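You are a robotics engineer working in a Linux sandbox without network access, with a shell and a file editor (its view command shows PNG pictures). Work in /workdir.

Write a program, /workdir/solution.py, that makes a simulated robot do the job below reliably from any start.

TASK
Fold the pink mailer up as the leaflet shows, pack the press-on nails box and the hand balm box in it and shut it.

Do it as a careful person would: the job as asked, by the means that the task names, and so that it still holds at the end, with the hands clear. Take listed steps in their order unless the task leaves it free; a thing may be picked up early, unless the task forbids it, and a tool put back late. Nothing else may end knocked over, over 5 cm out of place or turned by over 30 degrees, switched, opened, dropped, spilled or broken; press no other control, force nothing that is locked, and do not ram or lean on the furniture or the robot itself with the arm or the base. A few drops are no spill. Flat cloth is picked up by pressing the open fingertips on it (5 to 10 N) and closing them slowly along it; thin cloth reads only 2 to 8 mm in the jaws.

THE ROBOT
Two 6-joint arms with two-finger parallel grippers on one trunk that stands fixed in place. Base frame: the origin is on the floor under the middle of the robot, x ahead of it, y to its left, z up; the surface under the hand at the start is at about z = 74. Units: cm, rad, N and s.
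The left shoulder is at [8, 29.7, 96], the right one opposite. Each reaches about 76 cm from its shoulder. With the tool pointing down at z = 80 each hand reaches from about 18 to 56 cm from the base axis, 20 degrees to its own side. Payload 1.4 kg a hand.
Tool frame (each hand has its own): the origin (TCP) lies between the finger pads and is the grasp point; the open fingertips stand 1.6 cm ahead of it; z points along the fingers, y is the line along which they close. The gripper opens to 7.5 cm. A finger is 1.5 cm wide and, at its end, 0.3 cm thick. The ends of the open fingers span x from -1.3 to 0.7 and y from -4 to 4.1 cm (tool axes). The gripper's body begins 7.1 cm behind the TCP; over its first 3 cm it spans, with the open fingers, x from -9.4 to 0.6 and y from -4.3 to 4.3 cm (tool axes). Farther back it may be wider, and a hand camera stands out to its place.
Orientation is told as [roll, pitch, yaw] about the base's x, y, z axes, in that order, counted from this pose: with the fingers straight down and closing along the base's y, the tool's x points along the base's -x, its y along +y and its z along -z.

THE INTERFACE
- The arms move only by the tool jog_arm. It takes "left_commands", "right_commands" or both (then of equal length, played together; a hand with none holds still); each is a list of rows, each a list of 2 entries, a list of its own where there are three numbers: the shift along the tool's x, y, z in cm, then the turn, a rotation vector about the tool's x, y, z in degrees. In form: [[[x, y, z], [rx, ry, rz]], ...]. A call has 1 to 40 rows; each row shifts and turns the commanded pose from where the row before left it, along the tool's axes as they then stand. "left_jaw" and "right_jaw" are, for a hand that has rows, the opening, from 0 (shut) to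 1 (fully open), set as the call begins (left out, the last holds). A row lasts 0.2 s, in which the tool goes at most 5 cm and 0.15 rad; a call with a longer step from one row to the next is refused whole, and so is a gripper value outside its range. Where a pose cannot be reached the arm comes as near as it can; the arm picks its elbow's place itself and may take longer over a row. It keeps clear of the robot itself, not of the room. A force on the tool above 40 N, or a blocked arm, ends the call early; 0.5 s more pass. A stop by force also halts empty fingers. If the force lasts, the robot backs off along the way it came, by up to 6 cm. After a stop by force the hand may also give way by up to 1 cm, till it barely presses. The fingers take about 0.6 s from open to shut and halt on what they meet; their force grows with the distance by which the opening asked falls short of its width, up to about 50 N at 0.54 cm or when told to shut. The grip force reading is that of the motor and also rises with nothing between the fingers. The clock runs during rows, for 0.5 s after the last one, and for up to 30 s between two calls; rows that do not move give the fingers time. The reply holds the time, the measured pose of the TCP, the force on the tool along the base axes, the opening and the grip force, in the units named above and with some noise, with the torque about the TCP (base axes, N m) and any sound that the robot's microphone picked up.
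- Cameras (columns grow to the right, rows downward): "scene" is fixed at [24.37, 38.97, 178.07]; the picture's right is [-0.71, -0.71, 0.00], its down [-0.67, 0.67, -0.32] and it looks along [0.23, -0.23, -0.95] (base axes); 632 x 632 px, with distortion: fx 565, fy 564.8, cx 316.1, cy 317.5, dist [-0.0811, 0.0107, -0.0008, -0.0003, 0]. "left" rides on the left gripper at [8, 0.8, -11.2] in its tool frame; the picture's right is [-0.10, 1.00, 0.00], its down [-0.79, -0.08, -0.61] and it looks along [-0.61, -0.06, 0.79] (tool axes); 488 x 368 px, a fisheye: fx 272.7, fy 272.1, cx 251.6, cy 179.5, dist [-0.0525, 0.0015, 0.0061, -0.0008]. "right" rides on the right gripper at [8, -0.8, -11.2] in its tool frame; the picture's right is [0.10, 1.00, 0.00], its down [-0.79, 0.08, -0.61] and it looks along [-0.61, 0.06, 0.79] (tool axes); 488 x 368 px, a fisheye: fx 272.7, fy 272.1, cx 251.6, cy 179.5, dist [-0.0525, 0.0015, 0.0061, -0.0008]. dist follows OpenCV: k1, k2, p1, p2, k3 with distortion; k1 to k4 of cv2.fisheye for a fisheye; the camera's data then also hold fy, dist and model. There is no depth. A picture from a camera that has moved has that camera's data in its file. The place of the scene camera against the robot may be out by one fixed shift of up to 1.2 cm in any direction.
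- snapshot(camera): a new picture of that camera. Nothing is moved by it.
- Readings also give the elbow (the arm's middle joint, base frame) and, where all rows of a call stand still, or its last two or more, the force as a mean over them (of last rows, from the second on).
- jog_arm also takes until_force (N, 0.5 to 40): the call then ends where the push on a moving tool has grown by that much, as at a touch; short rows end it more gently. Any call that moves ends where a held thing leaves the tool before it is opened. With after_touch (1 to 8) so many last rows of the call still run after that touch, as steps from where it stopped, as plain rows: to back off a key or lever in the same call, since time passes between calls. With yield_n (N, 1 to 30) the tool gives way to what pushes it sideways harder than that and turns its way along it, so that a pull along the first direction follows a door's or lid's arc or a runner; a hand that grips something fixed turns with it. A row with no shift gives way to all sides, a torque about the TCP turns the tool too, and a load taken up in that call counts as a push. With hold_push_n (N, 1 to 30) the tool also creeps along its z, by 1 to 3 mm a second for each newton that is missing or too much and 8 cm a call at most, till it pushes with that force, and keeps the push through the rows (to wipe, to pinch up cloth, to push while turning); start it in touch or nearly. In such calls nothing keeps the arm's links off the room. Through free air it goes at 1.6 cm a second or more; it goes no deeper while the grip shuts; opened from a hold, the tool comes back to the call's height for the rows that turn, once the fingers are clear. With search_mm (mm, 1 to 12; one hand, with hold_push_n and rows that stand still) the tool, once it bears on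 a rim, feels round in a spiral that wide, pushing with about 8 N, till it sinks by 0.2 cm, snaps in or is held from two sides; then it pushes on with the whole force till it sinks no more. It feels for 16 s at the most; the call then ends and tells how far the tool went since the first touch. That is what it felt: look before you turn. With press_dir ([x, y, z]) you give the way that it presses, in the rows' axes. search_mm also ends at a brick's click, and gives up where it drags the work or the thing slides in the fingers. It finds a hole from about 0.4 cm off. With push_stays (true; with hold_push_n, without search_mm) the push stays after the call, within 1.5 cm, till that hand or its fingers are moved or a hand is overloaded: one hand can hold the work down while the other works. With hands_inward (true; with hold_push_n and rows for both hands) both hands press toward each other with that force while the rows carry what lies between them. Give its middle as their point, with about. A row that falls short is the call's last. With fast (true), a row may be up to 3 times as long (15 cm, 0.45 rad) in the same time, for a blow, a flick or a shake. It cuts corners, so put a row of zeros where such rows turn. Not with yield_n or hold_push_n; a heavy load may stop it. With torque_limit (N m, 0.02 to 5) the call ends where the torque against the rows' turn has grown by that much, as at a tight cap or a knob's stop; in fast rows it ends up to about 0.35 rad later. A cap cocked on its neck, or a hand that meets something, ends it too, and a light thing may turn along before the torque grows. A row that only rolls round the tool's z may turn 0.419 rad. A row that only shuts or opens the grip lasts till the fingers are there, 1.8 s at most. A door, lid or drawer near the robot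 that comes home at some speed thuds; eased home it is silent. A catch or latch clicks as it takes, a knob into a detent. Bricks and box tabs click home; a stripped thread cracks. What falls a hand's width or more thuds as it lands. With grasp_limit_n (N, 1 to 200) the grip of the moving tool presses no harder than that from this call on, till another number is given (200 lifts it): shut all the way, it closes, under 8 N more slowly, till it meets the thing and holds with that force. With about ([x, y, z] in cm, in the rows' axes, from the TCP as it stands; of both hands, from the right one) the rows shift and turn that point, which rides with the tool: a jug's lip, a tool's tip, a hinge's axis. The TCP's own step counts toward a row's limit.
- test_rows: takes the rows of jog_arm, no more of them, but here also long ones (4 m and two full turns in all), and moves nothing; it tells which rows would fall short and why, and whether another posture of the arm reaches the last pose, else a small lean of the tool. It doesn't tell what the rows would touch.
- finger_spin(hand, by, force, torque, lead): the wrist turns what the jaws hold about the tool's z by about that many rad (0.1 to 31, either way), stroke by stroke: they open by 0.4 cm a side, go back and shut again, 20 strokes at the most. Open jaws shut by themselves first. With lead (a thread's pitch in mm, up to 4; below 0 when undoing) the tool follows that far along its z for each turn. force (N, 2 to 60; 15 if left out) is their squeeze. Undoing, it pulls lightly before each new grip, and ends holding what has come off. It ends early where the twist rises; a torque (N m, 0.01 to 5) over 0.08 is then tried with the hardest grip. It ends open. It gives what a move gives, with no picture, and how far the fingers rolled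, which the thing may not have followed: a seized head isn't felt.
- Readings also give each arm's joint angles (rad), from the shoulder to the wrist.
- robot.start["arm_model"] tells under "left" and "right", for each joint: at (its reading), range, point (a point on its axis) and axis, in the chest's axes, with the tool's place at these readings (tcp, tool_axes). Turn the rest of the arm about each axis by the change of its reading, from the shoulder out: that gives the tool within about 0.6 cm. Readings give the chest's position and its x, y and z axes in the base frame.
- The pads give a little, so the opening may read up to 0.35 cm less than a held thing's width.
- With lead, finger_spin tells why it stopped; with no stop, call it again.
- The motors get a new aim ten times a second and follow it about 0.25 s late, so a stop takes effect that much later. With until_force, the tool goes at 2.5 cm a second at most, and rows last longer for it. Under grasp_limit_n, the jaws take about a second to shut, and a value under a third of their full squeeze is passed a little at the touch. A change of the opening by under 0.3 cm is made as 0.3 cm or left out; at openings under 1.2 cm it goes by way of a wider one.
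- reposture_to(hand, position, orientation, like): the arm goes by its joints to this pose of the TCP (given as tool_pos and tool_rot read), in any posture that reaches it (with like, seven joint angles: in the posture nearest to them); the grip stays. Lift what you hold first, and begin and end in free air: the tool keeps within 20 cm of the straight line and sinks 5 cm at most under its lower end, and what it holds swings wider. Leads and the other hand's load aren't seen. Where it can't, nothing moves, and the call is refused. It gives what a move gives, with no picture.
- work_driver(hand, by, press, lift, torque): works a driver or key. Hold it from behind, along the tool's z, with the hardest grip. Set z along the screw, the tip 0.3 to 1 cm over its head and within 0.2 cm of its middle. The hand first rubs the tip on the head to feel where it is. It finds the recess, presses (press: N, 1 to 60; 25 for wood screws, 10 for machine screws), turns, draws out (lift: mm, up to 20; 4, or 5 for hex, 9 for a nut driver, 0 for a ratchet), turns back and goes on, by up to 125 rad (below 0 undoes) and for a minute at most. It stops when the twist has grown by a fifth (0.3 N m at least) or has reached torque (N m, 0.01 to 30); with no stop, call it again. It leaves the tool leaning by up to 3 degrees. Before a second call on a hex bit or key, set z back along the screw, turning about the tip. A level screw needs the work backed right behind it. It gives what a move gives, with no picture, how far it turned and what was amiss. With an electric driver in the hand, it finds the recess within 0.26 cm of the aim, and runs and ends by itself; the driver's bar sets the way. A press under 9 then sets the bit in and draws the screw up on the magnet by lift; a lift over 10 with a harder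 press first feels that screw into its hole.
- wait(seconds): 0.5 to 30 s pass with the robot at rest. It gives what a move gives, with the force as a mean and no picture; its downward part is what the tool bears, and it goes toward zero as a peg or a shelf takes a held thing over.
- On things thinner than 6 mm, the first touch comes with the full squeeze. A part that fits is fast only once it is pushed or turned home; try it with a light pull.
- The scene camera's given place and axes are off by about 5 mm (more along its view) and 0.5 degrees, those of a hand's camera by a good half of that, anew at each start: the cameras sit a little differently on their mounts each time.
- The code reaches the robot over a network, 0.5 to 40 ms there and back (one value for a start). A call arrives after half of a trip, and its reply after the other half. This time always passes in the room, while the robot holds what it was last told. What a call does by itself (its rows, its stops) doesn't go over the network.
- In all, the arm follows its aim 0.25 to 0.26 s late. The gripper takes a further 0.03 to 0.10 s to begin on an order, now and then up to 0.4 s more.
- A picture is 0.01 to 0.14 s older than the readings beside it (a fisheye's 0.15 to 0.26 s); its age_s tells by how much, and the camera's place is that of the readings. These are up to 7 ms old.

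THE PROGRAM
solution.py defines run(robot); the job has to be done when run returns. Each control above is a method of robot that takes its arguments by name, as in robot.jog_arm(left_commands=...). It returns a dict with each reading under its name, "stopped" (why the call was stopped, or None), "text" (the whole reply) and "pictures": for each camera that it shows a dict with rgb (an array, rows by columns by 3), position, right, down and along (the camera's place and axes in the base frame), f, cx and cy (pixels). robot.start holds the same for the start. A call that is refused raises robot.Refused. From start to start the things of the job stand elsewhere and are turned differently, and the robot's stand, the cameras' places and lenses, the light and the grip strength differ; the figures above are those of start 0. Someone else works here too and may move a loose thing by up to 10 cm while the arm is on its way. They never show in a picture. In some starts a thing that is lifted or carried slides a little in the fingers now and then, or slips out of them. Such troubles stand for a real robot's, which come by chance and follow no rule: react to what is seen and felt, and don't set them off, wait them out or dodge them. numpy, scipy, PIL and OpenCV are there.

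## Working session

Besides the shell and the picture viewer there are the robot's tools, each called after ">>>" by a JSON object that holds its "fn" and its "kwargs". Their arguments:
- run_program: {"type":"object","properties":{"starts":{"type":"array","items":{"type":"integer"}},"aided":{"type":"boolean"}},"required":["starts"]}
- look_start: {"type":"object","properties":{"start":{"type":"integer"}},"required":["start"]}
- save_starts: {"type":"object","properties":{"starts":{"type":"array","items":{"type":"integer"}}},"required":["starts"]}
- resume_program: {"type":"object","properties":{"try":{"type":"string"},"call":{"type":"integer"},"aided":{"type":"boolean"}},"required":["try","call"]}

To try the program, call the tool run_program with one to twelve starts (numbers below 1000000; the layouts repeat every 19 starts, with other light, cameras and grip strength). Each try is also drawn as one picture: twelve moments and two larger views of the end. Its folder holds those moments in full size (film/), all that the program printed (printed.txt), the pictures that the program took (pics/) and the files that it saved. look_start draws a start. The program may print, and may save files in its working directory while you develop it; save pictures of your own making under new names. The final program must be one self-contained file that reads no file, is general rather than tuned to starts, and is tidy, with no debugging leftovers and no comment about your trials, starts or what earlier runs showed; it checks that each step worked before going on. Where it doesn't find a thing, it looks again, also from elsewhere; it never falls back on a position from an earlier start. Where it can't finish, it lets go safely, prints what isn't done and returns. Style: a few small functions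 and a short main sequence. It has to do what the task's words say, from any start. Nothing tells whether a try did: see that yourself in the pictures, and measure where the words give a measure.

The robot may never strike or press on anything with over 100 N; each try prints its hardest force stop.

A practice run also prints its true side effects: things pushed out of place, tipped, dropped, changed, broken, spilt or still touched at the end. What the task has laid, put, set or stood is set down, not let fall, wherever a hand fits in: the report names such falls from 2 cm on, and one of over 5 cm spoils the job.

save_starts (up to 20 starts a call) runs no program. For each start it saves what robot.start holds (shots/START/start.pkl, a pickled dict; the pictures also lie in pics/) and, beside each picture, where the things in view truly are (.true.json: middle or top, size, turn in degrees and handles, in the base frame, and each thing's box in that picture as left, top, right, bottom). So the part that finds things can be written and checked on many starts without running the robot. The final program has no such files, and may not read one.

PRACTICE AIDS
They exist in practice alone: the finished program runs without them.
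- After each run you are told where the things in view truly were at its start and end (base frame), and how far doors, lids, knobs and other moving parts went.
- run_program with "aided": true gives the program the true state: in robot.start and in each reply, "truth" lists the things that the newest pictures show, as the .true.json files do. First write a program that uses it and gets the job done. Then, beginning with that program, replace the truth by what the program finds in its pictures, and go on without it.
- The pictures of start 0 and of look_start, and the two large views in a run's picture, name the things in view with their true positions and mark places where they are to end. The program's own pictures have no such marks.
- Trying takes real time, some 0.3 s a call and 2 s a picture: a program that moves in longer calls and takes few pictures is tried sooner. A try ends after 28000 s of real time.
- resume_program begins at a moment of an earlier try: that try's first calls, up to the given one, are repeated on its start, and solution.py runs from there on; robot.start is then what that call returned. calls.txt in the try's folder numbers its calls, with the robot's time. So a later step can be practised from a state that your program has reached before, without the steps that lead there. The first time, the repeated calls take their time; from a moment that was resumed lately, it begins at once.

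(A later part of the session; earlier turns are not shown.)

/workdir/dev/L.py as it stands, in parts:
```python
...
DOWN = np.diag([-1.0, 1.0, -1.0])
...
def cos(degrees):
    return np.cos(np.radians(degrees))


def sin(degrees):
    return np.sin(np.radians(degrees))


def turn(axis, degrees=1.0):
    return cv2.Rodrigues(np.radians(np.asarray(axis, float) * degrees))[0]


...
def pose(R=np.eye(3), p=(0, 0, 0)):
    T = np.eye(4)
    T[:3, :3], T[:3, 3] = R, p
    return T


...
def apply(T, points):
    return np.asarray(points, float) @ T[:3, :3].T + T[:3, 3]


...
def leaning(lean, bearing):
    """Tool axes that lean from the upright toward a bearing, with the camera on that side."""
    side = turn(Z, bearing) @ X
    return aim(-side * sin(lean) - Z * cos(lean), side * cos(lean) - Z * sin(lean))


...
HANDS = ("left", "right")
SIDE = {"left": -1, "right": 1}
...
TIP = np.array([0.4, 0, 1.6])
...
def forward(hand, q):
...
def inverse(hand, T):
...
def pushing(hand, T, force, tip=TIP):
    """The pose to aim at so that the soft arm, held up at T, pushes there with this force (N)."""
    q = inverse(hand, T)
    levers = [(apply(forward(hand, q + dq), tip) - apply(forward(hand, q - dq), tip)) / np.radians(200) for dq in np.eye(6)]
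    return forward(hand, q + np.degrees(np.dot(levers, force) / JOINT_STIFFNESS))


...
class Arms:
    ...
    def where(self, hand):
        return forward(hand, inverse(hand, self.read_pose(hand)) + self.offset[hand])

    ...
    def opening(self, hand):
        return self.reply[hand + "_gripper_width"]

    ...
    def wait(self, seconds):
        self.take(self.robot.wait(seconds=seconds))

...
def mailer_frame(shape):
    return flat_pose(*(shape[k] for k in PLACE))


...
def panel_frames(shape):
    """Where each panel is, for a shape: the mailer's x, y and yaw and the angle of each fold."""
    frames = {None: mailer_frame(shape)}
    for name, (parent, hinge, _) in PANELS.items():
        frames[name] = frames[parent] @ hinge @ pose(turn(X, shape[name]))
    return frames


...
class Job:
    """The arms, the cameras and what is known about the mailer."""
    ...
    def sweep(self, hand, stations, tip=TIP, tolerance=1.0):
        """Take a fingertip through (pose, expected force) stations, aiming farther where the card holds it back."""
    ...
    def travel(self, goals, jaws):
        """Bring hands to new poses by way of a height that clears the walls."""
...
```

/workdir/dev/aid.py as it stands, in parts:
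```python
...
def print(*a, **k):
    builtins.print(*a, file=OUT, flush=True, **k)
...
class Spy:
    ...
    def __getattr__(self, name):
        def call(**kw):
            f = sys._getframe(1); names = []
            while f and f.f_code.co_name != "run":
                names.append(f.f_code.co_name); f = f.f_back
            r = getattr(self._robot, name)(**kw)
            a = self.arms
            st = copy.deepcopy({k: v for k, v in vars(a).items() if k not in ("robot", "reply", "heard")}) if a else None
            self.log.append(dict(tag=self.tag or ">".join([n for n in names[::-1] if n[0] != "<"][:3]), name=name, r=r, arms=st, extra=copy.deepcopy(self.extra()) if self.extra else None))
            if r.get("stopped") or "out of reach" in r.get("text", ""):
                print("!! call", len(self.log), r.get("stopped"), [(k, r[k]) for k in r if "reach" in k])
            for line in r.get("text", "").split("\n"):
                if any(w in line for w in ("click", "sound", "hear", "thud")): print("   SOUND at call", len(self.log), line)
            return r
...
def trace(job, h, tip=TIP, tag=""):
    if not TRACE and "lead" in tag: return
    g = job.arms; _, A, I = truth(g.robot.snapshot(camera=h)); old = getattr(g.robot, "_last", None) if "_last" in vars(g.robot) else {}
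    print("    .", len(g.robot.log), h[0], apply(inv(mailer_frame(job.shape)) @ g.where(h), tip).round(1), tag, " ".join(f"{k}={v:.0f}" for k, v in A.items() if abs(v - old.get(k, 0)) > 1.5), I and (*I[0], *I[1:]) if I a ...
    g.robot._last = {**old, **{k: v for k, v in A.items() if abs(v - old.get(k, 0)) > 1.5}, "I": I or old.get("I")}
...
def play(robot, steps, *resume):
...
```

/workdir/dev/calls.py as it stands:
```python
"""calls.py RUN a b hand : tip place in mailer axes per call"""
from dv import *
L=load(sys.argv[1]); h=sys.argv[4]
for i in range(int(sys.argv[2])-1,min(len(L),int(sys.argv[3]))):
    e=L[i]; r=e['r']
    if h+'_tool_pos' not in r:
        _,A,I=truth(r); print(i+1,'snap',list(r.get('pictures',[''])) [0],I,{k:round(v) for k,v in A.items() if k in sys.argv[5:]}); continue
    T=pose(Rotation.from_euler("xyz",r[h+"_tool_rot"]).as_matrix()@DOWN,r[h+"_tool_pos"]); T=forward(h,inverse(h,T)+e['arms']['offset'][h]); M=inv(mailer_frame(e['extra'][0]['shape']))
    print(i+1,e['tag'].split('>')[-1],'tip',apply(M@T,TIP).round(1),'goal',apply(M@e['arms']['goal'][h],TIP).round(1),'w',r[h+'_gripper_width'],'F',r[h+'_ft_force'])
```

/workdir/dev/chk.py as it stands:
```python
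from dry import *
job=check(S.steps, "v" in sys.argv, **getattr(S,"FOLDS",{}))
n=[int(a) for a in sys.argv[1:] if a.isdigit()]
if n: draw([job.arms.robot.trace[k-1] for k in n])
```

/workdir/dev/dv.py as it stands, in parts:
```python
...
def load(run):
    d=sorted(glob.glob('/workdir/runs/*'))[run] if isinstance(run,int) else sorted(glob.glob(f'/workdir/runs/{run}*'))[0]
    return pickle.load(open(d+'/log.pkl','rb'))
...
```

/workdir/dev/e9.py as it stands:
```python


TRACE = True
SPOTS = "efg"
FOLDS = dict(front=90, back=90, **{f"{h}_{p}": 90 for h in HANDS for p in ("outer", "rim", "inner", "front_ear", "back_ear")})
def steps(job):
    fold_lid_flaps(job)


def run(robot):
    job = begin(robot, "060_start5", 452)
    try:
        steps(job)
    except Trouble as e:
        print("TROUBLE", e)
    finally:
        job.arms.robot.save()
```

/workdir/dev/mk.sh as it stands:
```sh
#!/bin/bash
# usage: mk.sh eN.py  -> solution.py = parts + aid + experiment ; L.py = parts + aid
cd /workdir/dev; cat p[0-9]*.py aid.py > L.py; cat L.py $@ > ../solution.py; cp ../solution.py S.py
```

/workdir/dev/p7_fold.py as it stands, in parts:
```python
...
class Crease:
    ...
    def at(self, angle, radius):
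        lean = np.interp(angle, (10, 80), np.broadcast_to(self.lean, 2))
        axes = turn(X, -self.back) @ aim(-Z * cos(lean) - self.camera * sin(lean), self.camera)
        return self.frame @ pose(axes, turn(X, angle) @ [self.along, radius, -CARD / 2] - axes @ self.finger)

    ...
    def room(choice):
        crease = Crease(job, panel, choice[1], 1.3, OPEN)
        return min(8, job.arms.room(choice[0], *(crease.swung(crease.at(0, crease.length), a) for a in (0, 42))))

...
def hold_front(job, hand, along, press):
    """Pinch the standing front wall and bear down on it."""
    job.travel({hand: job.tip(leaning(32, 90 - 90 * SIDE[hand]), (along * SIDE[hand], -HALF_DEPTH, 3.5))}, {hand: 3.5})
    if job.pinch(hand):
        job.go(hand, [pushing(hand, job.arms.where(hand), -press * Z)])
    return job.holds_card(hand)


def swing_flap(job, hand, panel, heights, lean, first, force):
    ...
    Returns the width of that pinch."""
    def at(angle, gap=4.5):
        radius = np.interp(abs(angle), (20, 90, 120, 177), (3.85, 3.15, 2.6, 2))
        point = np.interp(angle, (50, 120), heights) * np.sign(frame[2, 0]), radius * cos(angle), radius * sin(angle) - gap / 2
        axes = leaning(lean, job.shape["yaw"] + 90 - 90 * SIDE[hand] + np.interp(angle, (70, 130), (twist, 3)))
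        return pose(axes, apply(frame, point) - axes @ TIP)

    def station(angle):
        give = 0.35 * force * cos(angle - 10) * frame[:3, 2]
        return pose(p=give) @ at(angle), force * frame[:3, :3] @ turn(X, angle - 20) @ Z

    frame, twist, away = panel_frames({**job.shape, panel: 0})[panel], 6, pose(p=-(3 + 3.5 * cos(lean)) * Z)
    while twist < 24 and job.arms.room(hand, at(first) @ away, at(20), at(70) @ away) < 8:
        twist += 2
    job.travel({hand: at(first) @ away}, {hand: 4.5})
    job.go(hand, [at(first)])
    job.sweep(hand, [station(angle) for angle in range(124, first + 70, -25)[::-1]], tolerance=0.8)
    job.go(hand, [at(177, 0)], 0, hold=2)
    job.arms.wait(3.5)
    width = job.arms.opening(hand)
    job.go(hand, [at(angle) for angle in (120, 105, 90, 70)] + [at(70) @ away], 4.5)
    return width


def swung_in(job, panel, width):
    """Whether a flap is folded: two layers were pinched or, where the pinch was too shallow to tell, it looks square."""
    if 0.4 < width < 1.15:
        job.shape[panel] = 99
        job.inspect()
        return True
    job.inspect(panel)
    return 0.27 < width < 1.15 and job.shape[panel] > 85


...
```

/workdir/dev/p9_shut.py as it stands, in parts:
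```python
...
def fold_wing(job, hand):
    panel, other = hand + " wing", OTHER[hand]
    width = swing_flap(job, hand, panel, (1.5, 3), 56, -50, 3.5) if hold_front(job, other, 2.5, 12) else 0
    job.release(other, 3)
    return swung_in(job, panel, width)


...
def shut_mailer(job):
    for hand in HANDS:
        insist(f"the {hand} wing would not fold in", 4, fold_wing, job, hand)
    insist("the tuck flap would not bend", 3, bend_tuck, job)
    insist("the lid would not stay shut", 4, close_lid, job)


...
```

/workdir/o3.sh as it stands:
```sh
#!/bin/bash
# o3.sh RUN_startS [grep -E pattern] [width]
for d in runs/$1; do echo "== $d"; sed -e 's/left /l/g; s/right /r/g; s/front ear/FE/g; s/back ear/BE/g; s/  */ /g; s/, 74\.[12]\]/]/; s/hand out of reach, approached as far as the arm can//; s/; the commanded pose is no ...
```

```bash
cd /workdir/dev && python3 calls.py 063_start7 405 431 left Lw lid B; python3 calls.py 063_start7 436 459 right Rw lid B; ls ../runs/062*; python3 calls.py 062_start5 490 520 right Rw lid B | head -30
```

```text
405 snap left ([34.7, 14.5, 74.1], -89.0, 0) {'Lw': 0, 'lid': -1}
406 snap right ([34.7, 14.5, 74.1], -89.0, 0) {'Lw': 0, 'lid': -1, 'B': 89}
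407 shut_mailer tip [-17.3  -6.3  11.2] goal [-17.1  -6.3  11. ] w 7.45 F [2.3, 2.7, -0.3]
408 shut_mailer tip [-17.3  -6.3  11.2] goal [-17.1  -6.3  11. ] w 7.45 F [1.8, 2.5, 1.4]
409 shut_mailer tip [-17.3  -6.3  11.2] goal [-17.1  -6.3  11. ] w 7.45 F [1.8, 2.6, 0.0]
410 shut_mailer tip [-17.3  -6.3  11.2] goal [-17.1  -6.3  11. ] w 7.45 F [2.1, 2.5, 0.3]
411 shut_mailer tip [-14.7  10.6  10.1] goal [-14.6  10.3  10.1] w 4.45 F [-5.7, -3.5, 1.0]
412 shut_mailer tip [-14.6  10.6  10.1] goal [-14.6  10.3  10.1] w 4.45 F [-4.9, -2.0, 0.0]
413 shut_mailer tip [-10.6  10.7   7. ] goal [-10.5  10.7   7.4] w 4.45 F [-1.5, -0.5, 1.4]
414 shut_mailer tip [-11.7   5.5   7.4] goal [-11.3   2.9   7.2] w 4.42 F [7.4, 0.2, -0.1]
415 shut_mailer tip [-10.6   4.5   7.3] goal [-9.7  2.   7.5] w 4.42 F [4.6, 6.5, -1.6]
416 shut_mailer tip [-8.7  3.   7.7] goal [-7.9  2.5  8.3] w 4.45 F [0.6, 1.3, -2.6]
417 shut_mailer tip [-8.8  3.4  7.8] goal [-8.3  3.4  8.5] w 4.45 F [-5.5, -1.6, -0.5]
418 shut_mailer tip [-8.9  3.6  7.9] goal [-8.5  4.1  8.6] w 4.45 F [-5.4, -2.2, -0.5]
419 shut_mailer tip [-7.8  5.2  8.3] goal [-7.2  6.2  9.5] w 4.48 F [-6.4, 0.4, -0.1]
420 shut_mailer tip [-6.8  6.7  8.6] goal [-6.2  8.6 10.3] w 4.48 F [-9.5, -2.7, -2.2]
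421 shut_mailer tip [-6.9  6.1  8.5] goal [-6.2  5.7  9. ] w 0.42 F [2.3, 5.0, 0.6]
422 shut_mailer tip [-6.9  6.1  8.5] goal [-6.2  5.7  9. ] w 0.42 F [2.4, 4.4, 0.0]
423 shut_mailer tip [-13.3   4.6  10.6] goal [-13.4   4.5  10.7] w 4.54 F [-4.1, -4.2, 0.4]
424 shut_mailer tip [-13.3   4.6  10.6] goal [-13.4   4.5  10.7] w 4.54 F [-1.9, -2.5, 0.5]
425 shut_mailer tip [-13.3   4.6  10.6] goal [-13.4   4.5  10.7] w 4.54 F [-3.0, -3.7, 0.7]
426 shut_mailer tip [-13.3   4.6  10.6] goal [-13.4   4.5  10.7] w 4.54 F [-2.8, -4.5, 0.2]
427 shut_mailer tip [-17.1  -5.3  11.1] goal [-17.   -5.5  11. ] w 4.54 F [4.1, 2.8, 0.5]
428 shut_mailer tip [-17.1  -5.3  11. ] goal [-17.   -5.5  11. ] w 7.5 F [-0.3, 1.1, 0.4]
429 snap scene ([35.6, 14.2, 74.1], -90.0, 0) {'Lw': 100, 'lid': 1, 'B': 90}
430 snap left ([35.6, 14.2, 74.1], -90.0, 0) {'Lw': 100, 'lid': 1, 'B': 90}
431 snap right ([35.6, 14.2, 74.1], -90.0, 0) {'Lw': 100, 'lid': 1, 'B': 90}
436 shut_mailer tip [14.6 11.4 10.2] goal [14.6 11.2 10.1] w 4.51 F [-7.6, -1.3, 0.8]
437 shut_mailer tip [14.6 11.4 10.2] goal [14.6 11.2 10.1] w 4.51 F [-6.4, -0.7, 0.5]
438 shut_mailer tip [10.4 10.7  7.3] goal [10.5 10.7  7.4] w 4.51 F [-5.3, -2.5, 1.4]
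439 shut_mailer tip [11.7  3.7  7. ] goal [11.6  2.6  6.9] w 4.51 F [-0.5, -1.3, 0.0]
440 shut_mailer tip [11.5  4.2  7.1] goal [11.6  3.8  7.2] w 4.51 F [-6.5, -1.9, 0.4]
441 shut_mailer tip [11.8  4.9  7.2] goal [11.7  4.5  7.5] w 4.51 F [-3.5, 0.1, 2.7]
442 shut_mailer tip [9.9 4.4 7.9] goal [10.   4.2  8.1] w 4.51 F [3.7, 1.1, -2.3]
443 shut_mailer tip [8.5 4.8 8.6] goal [8.5 4.9 8.9] w 4.51 F [-1.0, -0.3, -2.5]
444 shut_mailer tip [8.7 4.7 8.5] goal [8.9 4.5 8.5] w 4.51 F [3.8, 1.6, -1.0]
445 shut_mailer tip [7.5 6.2 9.3] goal [7.5 6.1 9.1] w 4.51 F [-6.8, -3.6, 1.3]
446 shut_mailer tip [7.6 5.2 8.4] goal [7.7 5.3 8.6] w 4.51 F [7.2, 2.2, -2.4]
447 shut_mailer tip [6.7 7.5 9.5] goal [6.8 7.7 9.5] w 4.51 F [-0.9, -0.4, 0.5]
448 shut_mailer tip [6.8 6.8 8.9] goal [6.8 6.9 9.1] w 4.51 F [6.3, 2.3, -2.5]
449 shut_mailer tip [6.5 5.8 8.9] goal [6.2 5.7 9. ] w 0.22 F [-0.7, -2.8, 0.1]
450 shut_mailer tip [6.5 5.8 8.9] goal [6.2 5.7 9. ] w 0.22 F [-1.3, -3.0, 0.8]
451 shut_mailer tip [13.3  5.5 10.8] goal [13.4  5.3 10.7] w 4.48 F [4.0, 2.4, -1.1]
452 shut_mailer tip [13.3  5.5 10.8] goal [13.4  5.3 10.7] w 4.48 F [3.7, 2.1, -0.6]
453 shut_mailer tip [13.3  5.5 10.8] goal [13.4  5.3 10.7] w 4.48 F [4.3, 1.4, -1.4]
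454 shut_mailer tip [13.3  5.5 10.8] goal [13.4  5.3 10.7] w 4.48 F [3.6, 2.6, -0.7]
455 shut_mailer tip [16.8 -5.3 11.2] goal [17.  -5.5 11. ] w 4.48 F [2.5, 1.6, -0.4]
456 shut_mailer tip [16.9 -5.3 11.2] goal [17.  -5.5 11. ] w 7.48 F [1.9, 1.0, -0.5]
457 snap scene ([35.8, 14.2, 74.1], -90.0, 0) {'Rw': 4, 'lid': 0, 'B': 89}
458 snap left ([35.8, 14.2, 74.1], -90.0, 0) {'Rw': 4, 'lid': 0, 'B': 89}
459 snap right ([35.8, 14.2, 74.1], -90.0, 0) {'Rw': 4, 'lid': 0, 'B': 89}
calls.txt
film
film.png
log.pkl
out.txt
pics
printed.txt
solution.py
start.pkl
490 hold_front tip [17.  -4.6 11. ] goal [17.  -4.7 11. ] w 7.5 F [0.9, 2.2, -0.7]
491 hold_front tip [16.9 -4.6 11. ] goal [17.  -4.7 11. ] w 7.5 F [1.9, 2.5, 0.0]
492 hold_front tip [16.9 -4.6 11. ] goal [17.  -4.7 11. ] w 7.5 F [0.8, 1.7, -0.6]
493 swing_flap tip [14.7 11.6  9.8] goal [14.6 11.5 10. ] w 4.5 F [-7.4, -1.2, 0.3]
494 swing_flap tip [14.7 11.6  9.8] goal [14.6 11.5 10. ] w 4.5 F [-5.8, -0.1, 0.3]
495 swing_flap tip [10.5 11.   7. ] goal [10.6 11.1  7.2] w 4.5 F [-4.3, -1.9, 1.2]
496 swing_flap tip [11.8  4.3  7. ] goal [11.6  2.8  7. ] w 4.48 F [1.4, -0.8, -1.4]
497 snap right ([34.7, 13.0, 74.3], -97.0, 2) {'Rw': 30, 'B': 91, 'lid': 3}
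498 swing_flap tip [12.1  4.3  6.8] goal [11.5  3.6  7.3] w 4.49 F [-5.4, -2.8, 0.3]
499 snap right ([34.7, 13.0, 74.3], -97.0, 1) {'Rw': 28, 'B': 91, 'lid': 3}
500 swing_flap tip [12.2  4.6  6.9] goal [11.3  4.4  7.8] w 4.49 F [-4.6, -2.2, -0.3]
501 snap right ([34.7, 13.0, 74.3], -97.0, 1) {'Rw': 26, 'B': 91, 'lid': 1}
502 swing_flap tip [10.9  4.3  7.4] goal [9.5 4.4 8.7] w 4.49 F [-4.8, -5.9, -2.6]
503 snap right ([34.7, 13.1, 74.3], -96.0, 1) {'Rw': 46, 'B': 91, 'lid': -2}
504 swing_flap tip [8.9 4.  7.6] goal [7.6 4.9 9.4] w 4.51 F [-8.1, -5.8, -0.1]
505 snap right ([34.8, 13.1, 74.2], -96.0, 1) {'Rw': 78, 'lid': -5, 'B': 89}
506 swing_flap tip [7.5 4.9 8. ] goal [ 6.4  6.3 10.1] w 4.51 F [-0.7, -3.1, -2.6]
507 snap right ([34.9, 13.2, 74.2], -95.0, 0) {'Rw': 99, 'lid': -8, 'B': 87}
508 swing_flap tip [6.8 5.9 8.2] goal [ 5.6  8.  10.6] w 4.53 F [-7.8, -4.2, 0.5]
509 snap right ([35.1, 13.3, 74.2], -94.0, 0) {'Rw': 110, 'lid': -8, 'B': 87}
510 swing_flap tip [6.2 6.6 8.2] goal [ 5.1  9.5 11. ] w 4.54 F [-9.4, -4.2, 0.8]
511 snap right ([35.2, 13.4, 74.2], -93.0, 0) {'Rw': 121, 'lid': -8, 'B': 86}
512 snap right ([35.2, 13.4, 74.2], -93.0, 0) {'Rw': 121, 'lid': -8, 'B': 86}
513 swing_flap tip [5.7 5.7 8.1] goal [5.6 6.  8.6] w 3.38 F [0.8, 1.9, 0.3]
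514 swing_flap tip [5.7 5.7 8.1] goal [5.6 6.  8.6] w 3.38 F [2.7, 2.3, -0.7]
515 snap right ([35.5, 13.4, 74.1], -93.0, 0) {'Rw': 131, 'lid': -4, 'B': 88}
516 swing_flap tip [13.4  5.6 10.4] goal [13.5  5.5 10.4] w 4.48 F [3.2, 2.5, -0.8]
517 bend_tuck tip [14.3  7.3 23.2] goal [14.5  6.9 23.3] w 4.48 F [0.5, 0.8, -2.4]
518 bend_tuck tip [14.3  7.2 23.3] goal [14.5  6.9 23.3] w 5.98 F [0.9, 1.0, -1.0]
519 bend_tuck tip [ 5.2  6.6 19.3] goal [ 5.2  6.7 19.5] w 5.98 F [-4.3, -3.1, 0.7]Traceback (most recent call last):
  File "/workdir/dev/calls.py", line 9, in <module>
    print(i+1,e['tag'].split('>')[-1],'tip',apply(M@T,TIP).round(1),'goal',apply(M@e['arms']['goal'][h],TIP).round(1),'w',r[h+'_gripper_width'],'F',r[h+'_ft_force'])
    ~~~~~^^^^^^^^^^^^^^^^^^^^^^^^^^^^^^^^^^^^^^^^^^^^^^^^^^^^^^^^^^^^^^^^^^^^^^^^^^^^^^^^^^^^^^^^^^^^^^^^^^^^^^^^^^^^^^^^^^^^^^^^^^^^^^^^^^^^^^^^^^^^^^^^^^^^^^^^^^^^
  File "/workdir/dev/L.py", line 1247, in print
    builtins.print(*a, file=OUT, flush=True, **k)
    ~~~~~~~~~~~~~~^^^^^^^^^^^^^^^^^^^^^^^^^^^^^^^
BrokenPipeError: [Errno 32] Broken pipe
Exception ignored on flushing sys.stdout:
BrokenPipeError: [Errno 32] Broken pipe
```

```bash
cd /workdir/dev && cat > w1.py <<'EOF'
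"""w1.py RUN : pushing finger of swing_flap per call"""
from dv import *
import re
for run in sys.argv[2:]:
    L=load(run); marks=[(int(l.split()[1]),l.split("|")[0].split()[3:]) for l in open(f"/workdir/runs/{run}/out.txt") if l.startswith("@@")]
    for (a,_),(b,w) in zip(marks,marks[1:]):
        if not re.search(sys.argv[1]," ".join(w)): continue
        h=w[2]; out=[]; tw=None
        for i in range(a,b):
            e=L[i]; r=e['r']
            if h+'_tool_pos' not in r or e['name']!='jog_arm': continue
            T=pose(Rotation.from_euler("xyz",r[h+"_tool_rot"]).as_matrix()@DOWN,r[h+"_tool_pos"]); T=inv(mailer_frame(e['extra'][0]['shape']))@forward(h,inverse(h,T)+e['arms']['offset'][h])
            g=r[h+'_gripper_width']; p=min((apply(T,TIP+s*g/2*Y) for s in (-1,1)),key=lambda p:p[1]*(1 if 'wing' in w[1] else -1))
            if p[2]>9.7 or abs(p[0])>13.5: continue
            if tw is None: tw=np.degrees(np.arctan(T[1,2]/T[0,2]))
            out.append(f"{abs(p[0]):.1f},{p[1]:.1f},{p[2]:.1f}"+(f" w{g}" if g<4.3 else ""))
        print(run[9:],w[0],h[0],f"tw{tw:.0f}"," | ".join(out))
EOF
python3 w1.py 'wing left' 063_start{0,1,4,7,9,21,36}; python3 w1.py 'front_ear' 063_start{0,1,4,7}; python3 w1.py 'wing right' 063_start{0,9} | head -5
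```

```text
0 ok l tw12 10.2,8.4,7.3 | 11.3,3.1,7.6 | 10.2,2.2,7.5 | 8.2,1.0,7.7 | 8.2,1.0,7.9 | 8.4,1.4,8.1 | 7.5,3.0,8.7 | 6.6,4.4,8.9 | 6.9,6.1,8.9 w0.4
1 FAIL l tw6 10.3,8.6,7.3 | 11.4,2.9,7.7 | 10.2,1.5,7.5 | 8.5,1.3,7.8 | 8.6,1.5,8.0 | 7.6,2.8,8.3 | 6.7,4.3,8.7 | 6.8,4.0,8.4 w3.71
1 FAIL l tw6 10.3,8.5,7.4 | 10.9,0.7,7.6 | 11.3,2.5,7.7 | 10.0,1.8,7.6 | 8.7,2.0,8.1 | 7.6,3.2,8.6 | 6.7,4.5,8.8 | 6.8,4.0,8.6 w3.8
1 ok l tw6 10.2,8.5,7.2 | 10.9,0.8,7.5 | 11.4,2.7,7.7 | 10.0,1.7,7.7 | 8.8,2.1,8.2 | 7.5,3.3,8.7 | 6.7,4.4,8.8 | 7.0,6.1,8.8 w0.34
4 ok l tw6 10.3,8.3,7.3 | 11.4,2.8,7.7 | 10.2,1.6,7.6 | 8.6,1.3,7.7 | 8.7,1.6,8.0 | 7.5,2.8,8.4 | 6.5,4.3,8.7 | 6.9,6.1,8.7 w0.35
7 ok l tw6 10.4,8.5,7.1 | 11.4,3.3,7.4 | 10.4,2.3,7.3 | 8.4,0.8,7.8 | 8.6,1.1,8.0 | 8.7,1.4,8.1 | 7.7,2.9,8.5 | 6.7,4.4,8.8 | 6.8,5.9,8.5 w0.42
9 ok l tw8 10.4,8.5,7.2 | 11.3,2.8,7.7 | 9.9,1.5,7.5 | 8.7,1.5,7.7 | 7.4,2.3,8.2 | 6.5,3.9,8.6 | 6.8,5.6,8.6 w0.41
21 ok l tw6 10.5,8.4,7.0 | 11.4,3.0,7.6 | 10.3,2.1,7.5 | 8.6,1.0,7.9 | 8.6,1.3,8.0 | 8.6,1.5,8.2 | 7.5,2.7,8.5 | 6.7,4.4,8.9 | 7.0,6.0,8.9 w0.37
36 FAIL l tw6 10.3,8.5,7.2 | 11.3,3.2,7.7 | 10.3,2.1,7.5 | 8.5,1.0,7.5 | 8.5,1.1,8.0 | 8.7,1.4,8.1 | 7.7,3.1,8.5 | 6.7,4.4,8.7 | 6.8,6.1,8.7 w0.4
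36 ok l tw8 10.2,8.5,7.3 | 10.7,0.7,7.2 | 11.2,2.5,7.5 | 9.8,1.9,7.8 | 8.4,2.7,8.6 | 7.7,4.0,8.7 | 7.4,3.1,8.6 | 6.7,4.6,9.1 | 6.4,5.4,9.1 w0.57
0 ok l tw7 12.1,-9.1,8.7 | 12.0,-9.3,8.4 | 8.9,-9.3,3.0 | 12.9,-5.5,3.4 | 12.6,-4.4,3.4 | 11.5,-3.0,3.5 | 10.2,-2.4,3.5 | 8.8,-2.2,3.9 | 7.6,-3.3,3.8 | 7.2,-5.2,3.7 w0.52
0 ok r tw5 11.5,-8.4,8.4 | 11.6,-8.4,8.2 | 8.5,-8.8,3.2 | 12.2,-5.3,3.5 | 12.1,-4.2,3.6 | 11.2,-3.1,3.6 | 9.7,-2.4,3.5 | 8.5,-2.5,3.5 | 7.2,-3.4,3.6 | 7.2,-5.0,3.7 w0.52 | 13.0,-2.4,8.4 | 13.0,-2.4,8.4 | 13.0,-2.4,8.4 | 13.0,-2.4,8.4
1 ok l tw7 12.3,-8.8,8.6 | 12.2,-8.9,8.6 | 9.0,-8.6,3.4 | 13.0,-4.9,3.5 | 12.7,-3.7,3.5 | 11.5,-2.6,3.5 | 10.2,-2.2,3.6 | 8.6,-2.5,3.5 | 7.5,-3.6,3.8 | 7.2,-5.3,3.7 w0.52 | 13.5,-2.6,8.7 | 13.5,-2.6,8.7 | 13.5,-2.6,8.7 | 13.5,-2.6,8.7
1 ok r tw5 11.6,-8.2,8.6 | 11.5,-8.2,8.6 | 8.4,-8.7,3.6 | 12.1,-5.2,3.7 | 12.1,-3.9,3.6 | 11.2,-2.8,3.4 | 9.8,-2.4,3.4 | 8.5,-2.5,3.4 | 7.3,-3.4,3.5 | 7.3,-5.1,3.4 w0.54 | 13.1,-2.2,8.4 | 13.2,-2.3,8.4 | 13.2,-2.3,8.4 | 13.2,-2.3,8.4
4 ok l tw7 12.2,-8.9,8.8 | 12.2,-9.0,8.7 | 8.9,-8.6,3.6 | 12.9,-5.1,3.5 | 12.6,-3.7,3.5 | 11.5,-2.7,3.7 | 10.1,-2.3,3.6 | 8.8,-2.4,3.5 | 7.6,-3.4,3.7 | 7.2,-5.2,3.6 w0.51
4 ok r tw5 11.6,-8.2,8.7 | 11.6,-8.2,8.7 | 8.5,-8.6,3.8 | 12.7,-5.1,3.8 | 12.0,-3.7,3.7 | 11.0,-2.8,3.5 | 9.6,-2.4,3.5 | 8.5,-2.6,3.5 | 7.2,-3.4,3.5 | 7.4,-4.9,3.6 w0.51 | 13.2,-2.0,8.6 | 13.2,-2.0,8.7 | 13.2,-2.0,8.7 | 13.2,-2.0,8.7
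7 ok l tw5 12.2,-9.0,8.4 | 12.2,-9.0,8.4 | 9.0,-8.7,3.6 | 12.9,-5.0,3.6 | 12.6,-3.7,3.5 | 11.5,-2.7,3.4 | 10.2,-2.2,3.5 | 8.9,-2.6,3.5 | 7.5,-3.4,3.7 | 7.2,-5.4,3.6 w0.5 | 13.5,-2.6,8.6 | 13.5,-2.6,8.6 | 13.5,-2.6,8.6 | 13.5,-2.6,8.6
7 ok r tw6 11.6,-8.3,8.5 | 11.5,-8.3,8.5 | 8.7,-8.8,3.3 | 12.3,-5.2,3.5 | 12.2,-4.1,3.5 | 11.2,-3.1,3.5 | 9.6,-2.1,3.6 | 8.4,-2.0,3.6 | 7.3,-3.5,3.6 | 7.2,-5.0,3.7 w0.56 | 13.0,-1.9,8.7 | 13.0,-2.0,8.7 | 13.0,-2.0,8.7 | 13.0,-2.0,8.7
0 FAIL r tw6 10.6,8.6,7.4 | 11.8,1.4,7.0 | 11.8,2.0,7.7 | 12.1,2.7,7.4 | 10.3,2.2,8.0 | 8.8,2.8,8.8 | 9.3,2.2,8.1 | 7.5,3.9,9.4 | 8.1,3.0,8.2 | 6.9,5.2,9.4 | 7.0,4.5,8.8 | 6.3,5.7,9.0 w0.24
0 FAIL r tw6 10.6,8.6,7.5 | 11.8,1.4,7.2 | 11.9,2.0,7.6 | 12.0,2.7,7.4 | 10.4,2.2,7.9 | 8.8,2.7,8.7 | 9.1,2.4,8.5 | 7.7,3.9,9.2 | 7.9,3.0,8.3 | 6.8,5.3,9.4 | 7.0,4.6,8.7 | 6.5,5.7,8.9 w0.24
0 FAIL r tw6 10.6,8.6,7.5 | 11.8,1.1,7.0 | 11.9,2.2,7.8 | 12.0,2.7,7.4 | 10.3,2.2,7.9 | 8.7,2.8,8.8 | 9.2,2.4,8.4 | 7.6,4.0,9.3 | 8.0,3.0,8.2 | 6.8,5.3,9.5 | 7.1,4.5,8.5 | 6.6,5.7,8.7 w0.24
0 FAIL r tw6 10.7,8.6,7.4 | 11.7,1.5,7.1 | 11.8,2.0,7.7 | 12.1,2.6,7.4 | 10.4,2.2,7.8 | 8.8,2.9,8.8 | 9.2,2.3,8.4 | 7.6,3.9,9.3 | 8.1,2.9,8.2 | 6.8,5.3,9.5 | 7.1,4.5,8.7 | 6.4,5.6,8.9 w0.24
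9 FAIL r tw6 10.4,8.4,7.6 | 11.8,2.2,7.5 | 12.1,1.4,7.1 | 11.7,2.1,7.6 | 10.4,2.2,8.2 | 8.8,2.9,8.9 | 9.3,2.1,8.0 | 7.9,3.8,9.2 | 7.9,3.2,8.5 | 6.8,5.1,9.3 | 6.9,4.7,9.1 | 6.8,4.1,8.9 w3.33Traceback (most recent call last):
  File "/workdir/dev/w1.py", line 17, in <module>
    print(run[9:],w[0],h[0],f"tw{tw:.0f}"," | ".join(out))
    ~~~~~^^^^^^^^^^^^^^^^^^^^^^^^^^^^^^^^^^^^^^^^^^^^^^^^^
  File "/workdir/dev/L.py", line 1247, in print
    builtins.print(*a, file=OUT, flush=True, **k)
    ~~~~~~~~~~~~~~^^^^^^^^^^^^^^^^^^^^^^^^^^^^^^^
BrokenPipeError: [Errno 32] Broken pipe
Exception ignored on flushing sys.stdout:
BrokenPipeError: [Errno 32] Broken pipe
```

```bash
cd /workdir && ./o3.sh '063_start[139]*' 'wing' 300 | sed 's/Rt=9[0-9]//; s/Lt=9[0-9]//; s/[RL]i=9[0-9]//g; s/[RL]o=90//g; s/[RL]t=8.//g; s/  */ /g' | cut -c1-170; cat dev/ov.py | head -20
```

```text
== runs/063_start1
@@ 442 t=549.4 FAIL fold_wing l| est 35.5 14.0 -90.4 B=89 | true ([37.1, 14.4], -89.0, 0) F=89 B=89 Lw=60 Rw=1 T=-1
@@ 466 t=577.6 FAIL fold_wing l| est 36.1 13.7 -92.7 B=89 | true ([37.7, 14.0], -92.0, 0) F=89 B=89 Lw=62 Rw=1 T=-1
@@ 490 t=606.9 ok fold_wing l| est 37.0 13.4 -94.7 B=89 | true ([38.4, 13.7], -94.0, 0) F=90 B=90 lid=1 Lw=100 Rw=1 T=-1
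@@ 518 t=640.0 FAIL fold_wing r| est 36.6 13.4 -95.4 B=89 | true ([38.2, 13.6], -95.0, 0) F=90 B=90 lid=1 Lw=100 Rw=8 T=-1
@@ 546 t=672.3 FAIL fold_wing r| est 36.5 13.4 -95.2 B=89 | true ([38.0, 13.6], -95.0, 0) F=90 B=90 lid=1 Lw=100 Rw=5 T=-1
@@ 574 t=704.2 FAIL fold_wing r| est 36.4 13.4 -95.3 Rw=15 B=89 | true ([37.9, 13.6], -95.0, 0) F=90 B=90 lid=1 Lw=100 Rw=6 T=-1
@@ 602 t=735.9 FAIL fold_wing r| est 36.3 13.4 -94.4 B=89 | true ([37.9, 13.6], -94.0, 0) F=90 B=89 Lw=100 Rw=4 T=-1
TROUBLE the rwing would not fold in
== runs/063_start36
@@ 482 t=618.2 FAIL fold_wing l| est 34.6 13.4 -93.1 Lw=84 B=89 | true ([33.8, 13.3], -93.0, 0) F=89 B=90 lid=1 Lw=100 Rw=1 T=-1
@@ 507 t=649.4 ok fold_wing l| est 34.8 13.2 -94.2 B=89 | true ([33.9, 13.2], -94.0, 0) F=90 B=89 lid=-1 Lw=103 Rw=1 T=-1
@@ 535 t=681.5 FAIL fold_wing r| est 34.5 13.4 -93.6 B=89 | true ([33.7, 13.2], -94.0, 0) F=90 B=89 Lw=103 Rw=4 T=-1
@@ 563 t=714.6 FAIL fold_wing r| est 34.3 13.5 -92.8 B=89 | true ([33.6, 13.2], -93.0, 0) F=90 B=90 Lw=103 Rw=5 T=-1
@@ 590 t=746.8 FAIL fold_wing r| est 34.2 13.7 -91.5 B=89 | true ([33.6, 13.3], -92.0, 0) F=90 B=90 Lw=103 Rw=4 T=-1
@@ 618 t=779.9 FAIL fold_wing r| est 34.2 13.6 -90.4 B=89 | true ([33.4, 13.3], -91.0, 0) F=90 B=89 lid=-1 Lw=103 Rw=5 T=-1
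TROUBLE the rwing would not fold in
== runs/063_start9
@@ 456 t=574.7 ok fold_wing l| est 34.6 14.5 -90.2 B=89 | true ([34.5, 14.4], -91.0, 0) F=90 B=90 Lw=100
@@ 484 t=605.2 FAIL fold_wing r| est 34.3 14.4 -90.3 B=89 | true ([34.1, 14.3], -92.0, 0) F=90 B=90 lid=1 Lw=100 Rw=7 T=-1
@@ 512 t=637.9 FAIL fold_wing r| est 34.6 14.6 -89.4 B=89 | true ([34.4, 14.5], -90.0, 0) F=90 B=90 Lw=100 Rw=5 T=-1
@@ 540 t=669.7 FAIL fold_wing r| est 34.6 14.7 -88.2 B=89 | true ([34.5, 14.6], -89.0, 0) F=90 B=89 Lw=100 Rw=4 T=-1
@@ 568 t=701.8 FAIL fold_wing r| est 34.5 14.9 -87.3 B=89 | true ([34.4, 14.8], -88.0, 0) F=90 B=90 Lw=100 Rw=8 T=-1
TROUBLE the rwing would not fold in
"""ov.py RUN cols scale idx... : logged pictures with the estimated model (blue) and hand tips (green)"""
from dv import *
L=load(sys.argv[1]); cols=int(sys.argv[2]); k=float(sys.argv[3]); ims=[]
def logged_view(e):
    c=list(e['r']['pictures'])[0]; v=View(e['r']['pictures'][c]); J,E=e['extra']
    if c=='scene': v.frame=nudged(v.frame,E['scene_error'])
    else: v.frame=forward(c,inverse(c,v.frame@inv(E['mount'][c]))+e['arms']['offset'][c])@pose(p=E['shift'][c])@E['mount'][c]
    return c,v
for a in sys.argv[4:]:
    i=int(a.rstrip('n'))-1; i=next(j for j in range(i,len(L)) if L[j]['name']=='snapshot'); e=L[i]; c,v=logged_view(e)
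    nxt=[x for x in L[i:] if x['name']!='snapshot']
    sh=(nxt[0] if nxt else e)['extra'][0]['shape']
    im=overlay(v,[] if a.endswith('n') else mailer_faces(sh,v.frame[:3,3]),k=2 if c=='scene' else 1)
    if c=='scene':
        x,y=(v.pixels(apply(mailer_frame(sh),(0,4,2)))*2).astype(int); x=np.clip(x,244,im.shape[1]-244); y=np.clip(y,184,im.shape[0]-184); im=im[y-184:y+184,x-244:x+244].copy()
    cv2.putText(im,f"{i+1} {c}",(5,18),0,.6,(0,255,255),2); ims.append(cv2.resize(im,(int(488*k),int(368*k)),interpolation=cv2.INTER_AREA))
grid(ims,cols)
```

```bash
cd /workdir/dev && python3 - <<'EOF'
s=open('p7_fold.py').read()
a=s.index("    def at(angle, gap=4.5):"); b=s.index("def swung_in")
s=s[:a]+'''    def at(angle, gap=4.5):
        radius = np.interp(abs(angle), (20, 90, 120, 177), (3.4, 3.1, 2.6, 2))
        point = np.interp(angle, (35, 95), heights) * np.sign(frame[2, 0]), radius * cos(angle), radius * sin(angle)
        axes = leaning(lean, job.shape["yaw"] + 90 - 90 * SIDE[hand] + np.interp(angle, (70, 130), (twist, 3)))
        return pose(axes, apply(frame, point) - axes @ (TIP + gap / 2 * Y * np.sign(axes[:, 1] @ frame[:3, 2])))

    def station(angle):
        give = 0.15 * force * cos(angle) * frame[:3, 2]
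        return pose(p=give) @ at(angle), force * frame[:3, :3] @ turn(X, angle - 5) @ Z

    frame, twist, away = panel_frames({**job.shape, panel: 0})[panel], 6, pose(p=-(3 + 3.5 * cos(lean)) * Z)
    while twist < 24 and job.arms.room(hand, at(first) @ away, at(20), at(70) @ away) < 8:
        twist += 2
    job.travel({hand: at(first) @ away}, {hand: 4.5})
    job.go(hand, [at(first)])
    job.sweep(hand, [station(angle) for angle in range(124, first + 70, -23)[::-1]], tolerance=0.8)
    job.go(hand, [pushing(hand, at(177, 0), -0.5 * force * frame[:3, 1])], 0, hold=2)
    job.arms.wait(3.5)
    width = job.arms.opening(hand)
    job.go(hand, [at(angle) for angle in (120, 105, 90, 70)] + [at(70) @ away], 4.5)
    return width


'''+s[b:]
s=s.replace("if 0.4 < width < 1.15:","if 0.35 < width < 1.15:").replace("job.shape[panel] > 85","job.shape[panel] > 80")
open('p7_fold.py','w').write(s)
s=open('p9_shut.py').read()
s=s.replace("(1.5, 3), 56, -50, 3.5) if hold_front(job, other, 2.5, 12)","(1.5, 4), 56, -50, 3) if hold_front(job, other, -1.5, 18)")
open('p9_shut.py','w').write(s)
s=open('aid.py').read()
s=s.replace('if n[0] != "<"][:3])','if n[0] != "<" and n not in ("play", "steps", "insist", "logged", "move", "go")][1:4])')
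s+='''
def traced(job, *names):
    """Trace after every go() made inside the named functions."""
    go = job.go
    def wrapped(hand, *a, **k):
        r = go(hand, *a, **k)
        stack = [f.name for f in traceback.extract_stack()]
        if any(n in stack for n in names) and "travel" not in stack:
            w = job.arms.opening(hand)
            tip = min((TIP + s * w / 2 * Y for s in (-1, 1)), key=lambda t: apply(job.arms.where(hand), t)[0])
            trace(job, hand, tip, f"w{w}")
        return r
    Job.go = staticmethod(wrapped)
'''
open('aid.py','w').write(s)
open('e9.py','w').write('''

SPOTS = "efg"
FOLDS = dict(front=90, back=90, **{f"{h}_{p}": 90 for h in HANDS for p in ("outer", "rim", "inner", "front_ear", "back_ear")})
def steps(job):
    if "robot_dev" not in sys.modules: traced(job, "swing_flap")
    shut_mailer(job)


def run(robot):
    play(robot, steps, "063_start1", 413)
''')
EOF
grep pack ../runs/063_start1/out.txt | cut -c1-60; ./mk.sh e9.py && python3 chk.py | cut -c1-200
```

```text
@@ 391 t=492.2 ok pack purple | est 34.7 14.5 -87.2 Lt=90 B=
@@ 413 t=518.1 ok pack green | est 34.7 14.6 -87.3 Lt=90 B=8
#21 fold_wing:2>swing_flap:16>travel:8(1) lJ6=11.0f
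#23 fold_wing:2>swing_flap:16>travel:9(1) lJ6=11.0f
#25 fold_wing:2>swing_flap:17(1) L>left wing:fing=1.0g1
#35 fold_wing:2>swing_flap:19(1) L>tuck:fing=1.0g2 L>left wing:fing=2.3g2
#41 fold_wing:2>swing_flap:22(1) lJ6=8.4g
#92 fold_wing:2>swing_flap:19(2) R>tuck:fing=1.1g2 R>right wing:fing=2.2g2
#162 logged:1>bend_tuck:12(1) R>right wing:fing=0.4g14 rJ4=6.5g
#168 logged:1>bend_tuck:15(1) R>right wing:fing=-0.1g0
#216 logged:1>close_lid:9(1) L>tuck:fing=0.8g2 L>tuck:body=2.4g2
#218 logged:1>close_lid:11(1) L>lid:fing=4.7g0 L>tuck:fing=2.5g1 L>tuck:body=2.4g1 L>lid:body=-0.2g0
#227 logged:1>close_lid:14(1) L>right wing:fing=0.7g1 L>tuck:body=0.3g1
#244 logged:1>close_lid:16(1) L>tuck:body=0.6g1 L>right wing:fing=0.7g0 L>tuck:fing=2.5g3
time 102
```

>>> {"fn": "resume_program", "kwargs": {"try": "063_start1", "call": 413, "aided": true}}

```text
start 1: the program ran to its end; ended at 739 s after 175 calls; force stops 0; side effects: none; picture: runs/064_start1/film.png
truly, at the start (base frame, cm): pink mailer middle [31.6, 16.9, 74.1], turned -119.0 degrees; press-on nails box middle [58.2, -20.2, 75.6], turned -137.0 degrees; pink mailer inside top [31.9, 16.7, 74.3], turned -119.0 degrees; hand balm box middle [64.6, -27.0, 75.6], turned -137.0 degrees; guest towel middle [33.6, -44.0, 76.1], its own corners [[29.2, -39.2, 74.3], [35.2, -45.5, 74.6], [41.5, -54.0, 74.6], [38.8, -33.4, 74.5]], 35% lying open; pink mailer back wall middle [39.1, 12.7, 74.1], turned to -0.0 degrees (shut 90.0, open 0.0); pink mailer left outer wall middle [37.6, 27.5, 74.1], turned to -0.0 degrees (shut 90.0, open 0.0); pink mailer left back ear middle [44.6, 22.8, 74.1], turned to 0.0 degrees (shut 90.0, open 0.0); pink mailer front wall middle [24.2, 21.0, 74.1], turned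 to 0.0 degrees (shut 90.0, open 0.0); pink mailer left wall top middle [39.2, 30.4, 74.1], turned to 0.0 degrees (shut 90.0, open 0.0); pink mailer left front ear middle [29.9, 31.0, 74.1], turned to -0.0 degrees (shut 90.0, open 0.0); pink mailer lid middle [46.4, 8.6, 74.1], turned to -0.0 degrees (shut 90.0, open 0.0); pink mailer right outer wall middle [25.6, 6.2, 74.1], turned to -0.0 degrees (shut 90.0, open 0.0); pink mailer left inner wall middle [40.7, 33.1, 74.1], turned to 0.0 degrees (shut 90.0, open 0.0); pink mailer right back ear middle [33.3, 2.7, 74.1], turned to 0.0 degrees (shut 90.0, open 0.0); pink mailer left lid wing middle [51.5, 17.5, 74.1], turned to 0.0 degrees (shut 90.0, open 0.0)
truly, at the end (base frame, cm): pink mailer middle [33.5, 14.7, 74.1], turned -69.0 degrees; press-on nails box middle [32.7, 17.4, 75.1], turned -69.0 degrees; hand balm box middle [34.4, 16.4, 76.8], turned -66.0 degrees; pink mailer right lid wing middle [36.3, 7.4, 81.9], turned to 99.2 degrees (shut 90.0, open 0.0); pink mailer right wall top middle [36.8, 6.3, 80.0], turned to 82.5 degrees (shut 90.0, open 0.0); pink mailer right outer wall middle [36.9, 6.0, 77.1], turned to 89.6 degrees (shut 90.0, open 0.0); pink mailer left lid wing middle [30.6, 22.0, 81.9], turned to 100.3 degrees (shut 90.0, open 0.0); pink mailer right inner wall middle [36.7, 6.7, 77.2], turned to 96.7 degrees (shut 90.0, open 0.0); pink mailer left wall top middle [30.2, 23.1, 80.0], turned to 81.8 degrees (shut 90.0, open 0.0); pink mailer tuck flap middle [28.6, 12.8, 86.3], turned to 55.3 degrees (shut 90.0, open 0.0); pink mailer left outer wall middle [30.1, 23.4, 77.1], turned to 89.6 degrees (shut 90.0, open 0.0); pink mailer lid middle [34.8, 15.2, 83.5], turned to 48.8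 degrees (shut 90.0, open 0.0); pink mailer left inner wall middle [30.4, 22.8, 77.2], turned to 97.4 degrees (shut 90.0, open 0.0); pink mailer front wall middle [28.3, 12.7, 77.0], turned to 90.6 degrees (shut 90.0, open 0.0); order board middle [61.3, -23.5, 74.4], turned -137.0 degrees; guest towel middle [33.6, -44.0, 76.1], its own corners [[29.2, -39.2, 74.3], [35.2, -45.5, 74.6], [41.5, -54.0, 74.6], [38.8, -33.4, 74.5]], 35% lying open
truly, parts that move: pink mailer back wall turns from 90 (shut) to 0 (open) degrees: -0 at the start, -0.8 to 91.3 on the way, 91.2 at the end; pink mailer left outer wall turns from 90 (shut) to 0 (open) degrees: -0 at the start, -0.1 to 90.8 on the way, 89.6 at the end; pink mailer left back ear turns from 90 (shut) to 0 (open) degrees: 0 at the start, 0 to 172 on the way, 89.5 at the end; pink mailer front wall turns from 90 (shut) to 0 (open) degrees: 0 at the start, 0 to 159.1 on the way, 90.6 at the end; pink mailer left wall top turns from 90 (shut) to 0 (open) degrees: 0 at the start, -0.1 to 98.6 on the way, 81.8 at the end; pink mailer left front ear turns from 90 (shut) to 0 (open) degrees: -0 at the start, -72.2 to 172 on the way, 89.5 at the end; pink mailer lid turns from 90 (shut) to 0 (open) degrees: -0 at the start, -15.9 to 80.3 on the way, 48.8 at the end; pink mailer right outer wall turns from 90 (shut) to 0 (open) degrees: -0 at the start, -0.1 to 90.8 on the way, 89.6 at the end
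```

```bash
cd /workdir && cat > o4.sh <<'EOF'
#!/bin/bash
# like o3 but drops the finished tray's angles
./o3.sh "$1" "$2" 400 | sed 's/[RL]t=9[0-9]//g; s/[RL]i=9[0-9]//g; s/[RL]o=90//g; s/[RL]t=8[0-3]//g; s/np.float64//g; s/  */ /g' | cut -c1-${3:-170}
EOF
chmod +x o4.sh; ./o4.sh 064_start1
```

```text
== runs/064_start1
 . 421 l [-10.4 8.2 7.4] w4.45 F=89 LF=90 LB=90 RF=90 B=89 (36.3, 14.7, 74.2, -87.0, 0)
 . 423 l [-10.9 3.9 7.8] w4.43 F=91 Lw=24 B=91 (36.3, 14.7, 74.4, -87.0, 3)
 . 425 l [-10.3 3.2 8. ] w4.43 Lw=41 
 . 427 l [-8.8 2.7 9.4] w4.45 Lw=76 lid=3 
 . 429 l [-7.5 2.9 10. ] w4.46 F=89 Lw=106 lid=-1 (36.3, 14.7, 74.2, -87.0, 0)
 . 431 l [-6.8 4. 9.9] w4.46 Lw=126 lid=-4 B=89 (36.3, 14.7, 74.1, -87.0, 0)
 . 433 l [-6.4 5.3 10. ] w0.49 Lw=172 lid=1 (36.3, 14.6, 74.2, -87.0, 0)
 . 436 l [-13.3 2.4 11.8] w4.48 Lw=100 
@@ 444 t=545.8 ok fold_wing l| est 34.8 14.3 -87.6 B=89 | true ([36.3, 14.6], -87.0, 0) F=89 B=90 RF=90 LF=90 LB=90 Lw=100 Rw=1 T=-1
 . 452 r [10.3 8.3 7.7] w4.5 (36.1, 14.6, 74.2, -87.0, 0)
 . 454 r [10.7 4.1 7.8] w4.46 F=91 Rw=23 B=91 T=-2 (36.1, 14.6, 74.4, -87.0, 2)
 . 456 r [10.3 3.4 7.8] w4.46 Rw=40 
 . 458 r [8.9 2.4 9.6] w4.48 Rw=78 (36.1, 14.6, 74.3, -87.0, 2)
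 . 460 r [ 7.3 2.2 10.2] w4.5 Rw=110 F=90 lid=-1 (36.1, 14.6, 74.1, -87.0, 0)
 . 462 r [ 7.4 2.7 10.1] w4.52 Rw=113 
 . 464 r [ 7. 4.1 10.1] w4.52 Rw=128 lid=-5 B=89 
 . 466 r [ 6.2 5.1 10.1] w0.43 Rw=172 lid=1 
 . 469 r [13.4 3.4 11.6] w4.45 Rw=100 (36.1, 14.6, 74.2, -87.0, 0)
@@ 477 t=574.1 ok fold_wing r| est 34.5 14.5 -87.4 B=89 | true ([36.1, 14.6], -87.0, 0) F=90 B=90 Lw=100 Rw=100 T=-1
@@ 497 t=604.3 ok bend_tuck | est 34.3 14.4 -87.6 B=89 | true ([36.0, 14.6], -87.0, 0) F=90 B=89 lid=-5 Lw=100 Rw=100 T=51
@@ 517 t=634.8 FAIL close_lid | est 34.1 17.7 -59.0 T=90 B=89 | true ([35.7, 17.8], -59.0, 0) F=90 B=90 RF=90 lid=13 Lw=100 Rw=99 T=50
!! call 533 None [('l', "row 6 (row 6: the arm would meet the robot's body; short by 3.1 cm and 0.087 rad)")]
!! call 536 None [('l', "row 1 (row 1: the arm would meet the robot's body; short by 3.0 cm and 0.087 rad)")]
@@ 541 t=668.8 FAIL close_lid | est 36.9 19.2 -59.2 T=90 B=89 | true ([38.5, 19.4], -59.0, 0) F=91 B=91 RF=90 lid=40 Lw=100 Rw=99 T=56
!! call 543 None [('l', "row 1 (row 1: the arm would meet the robot's body; short by 3.2 cm and 0.017 rad)")]
@@ 561 t=700.5 FAIL close_lid | est 34.5 16.8 -63.1 T=90 B=89 | true ([36.2, 16.9], -63.0, 0) F=91 B=91 lid=40 Lw=100 Rw=99 T=55
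@@ 581 t=730.6 FAIL close_lid | est 31.8 14.6 -68.9 T=90 | true ([33.5, 14.7], -69.0, 0) F=91 lid=49 Lw=100 Rw=99 T=55
TROUBLE the lid would not stay shut
```

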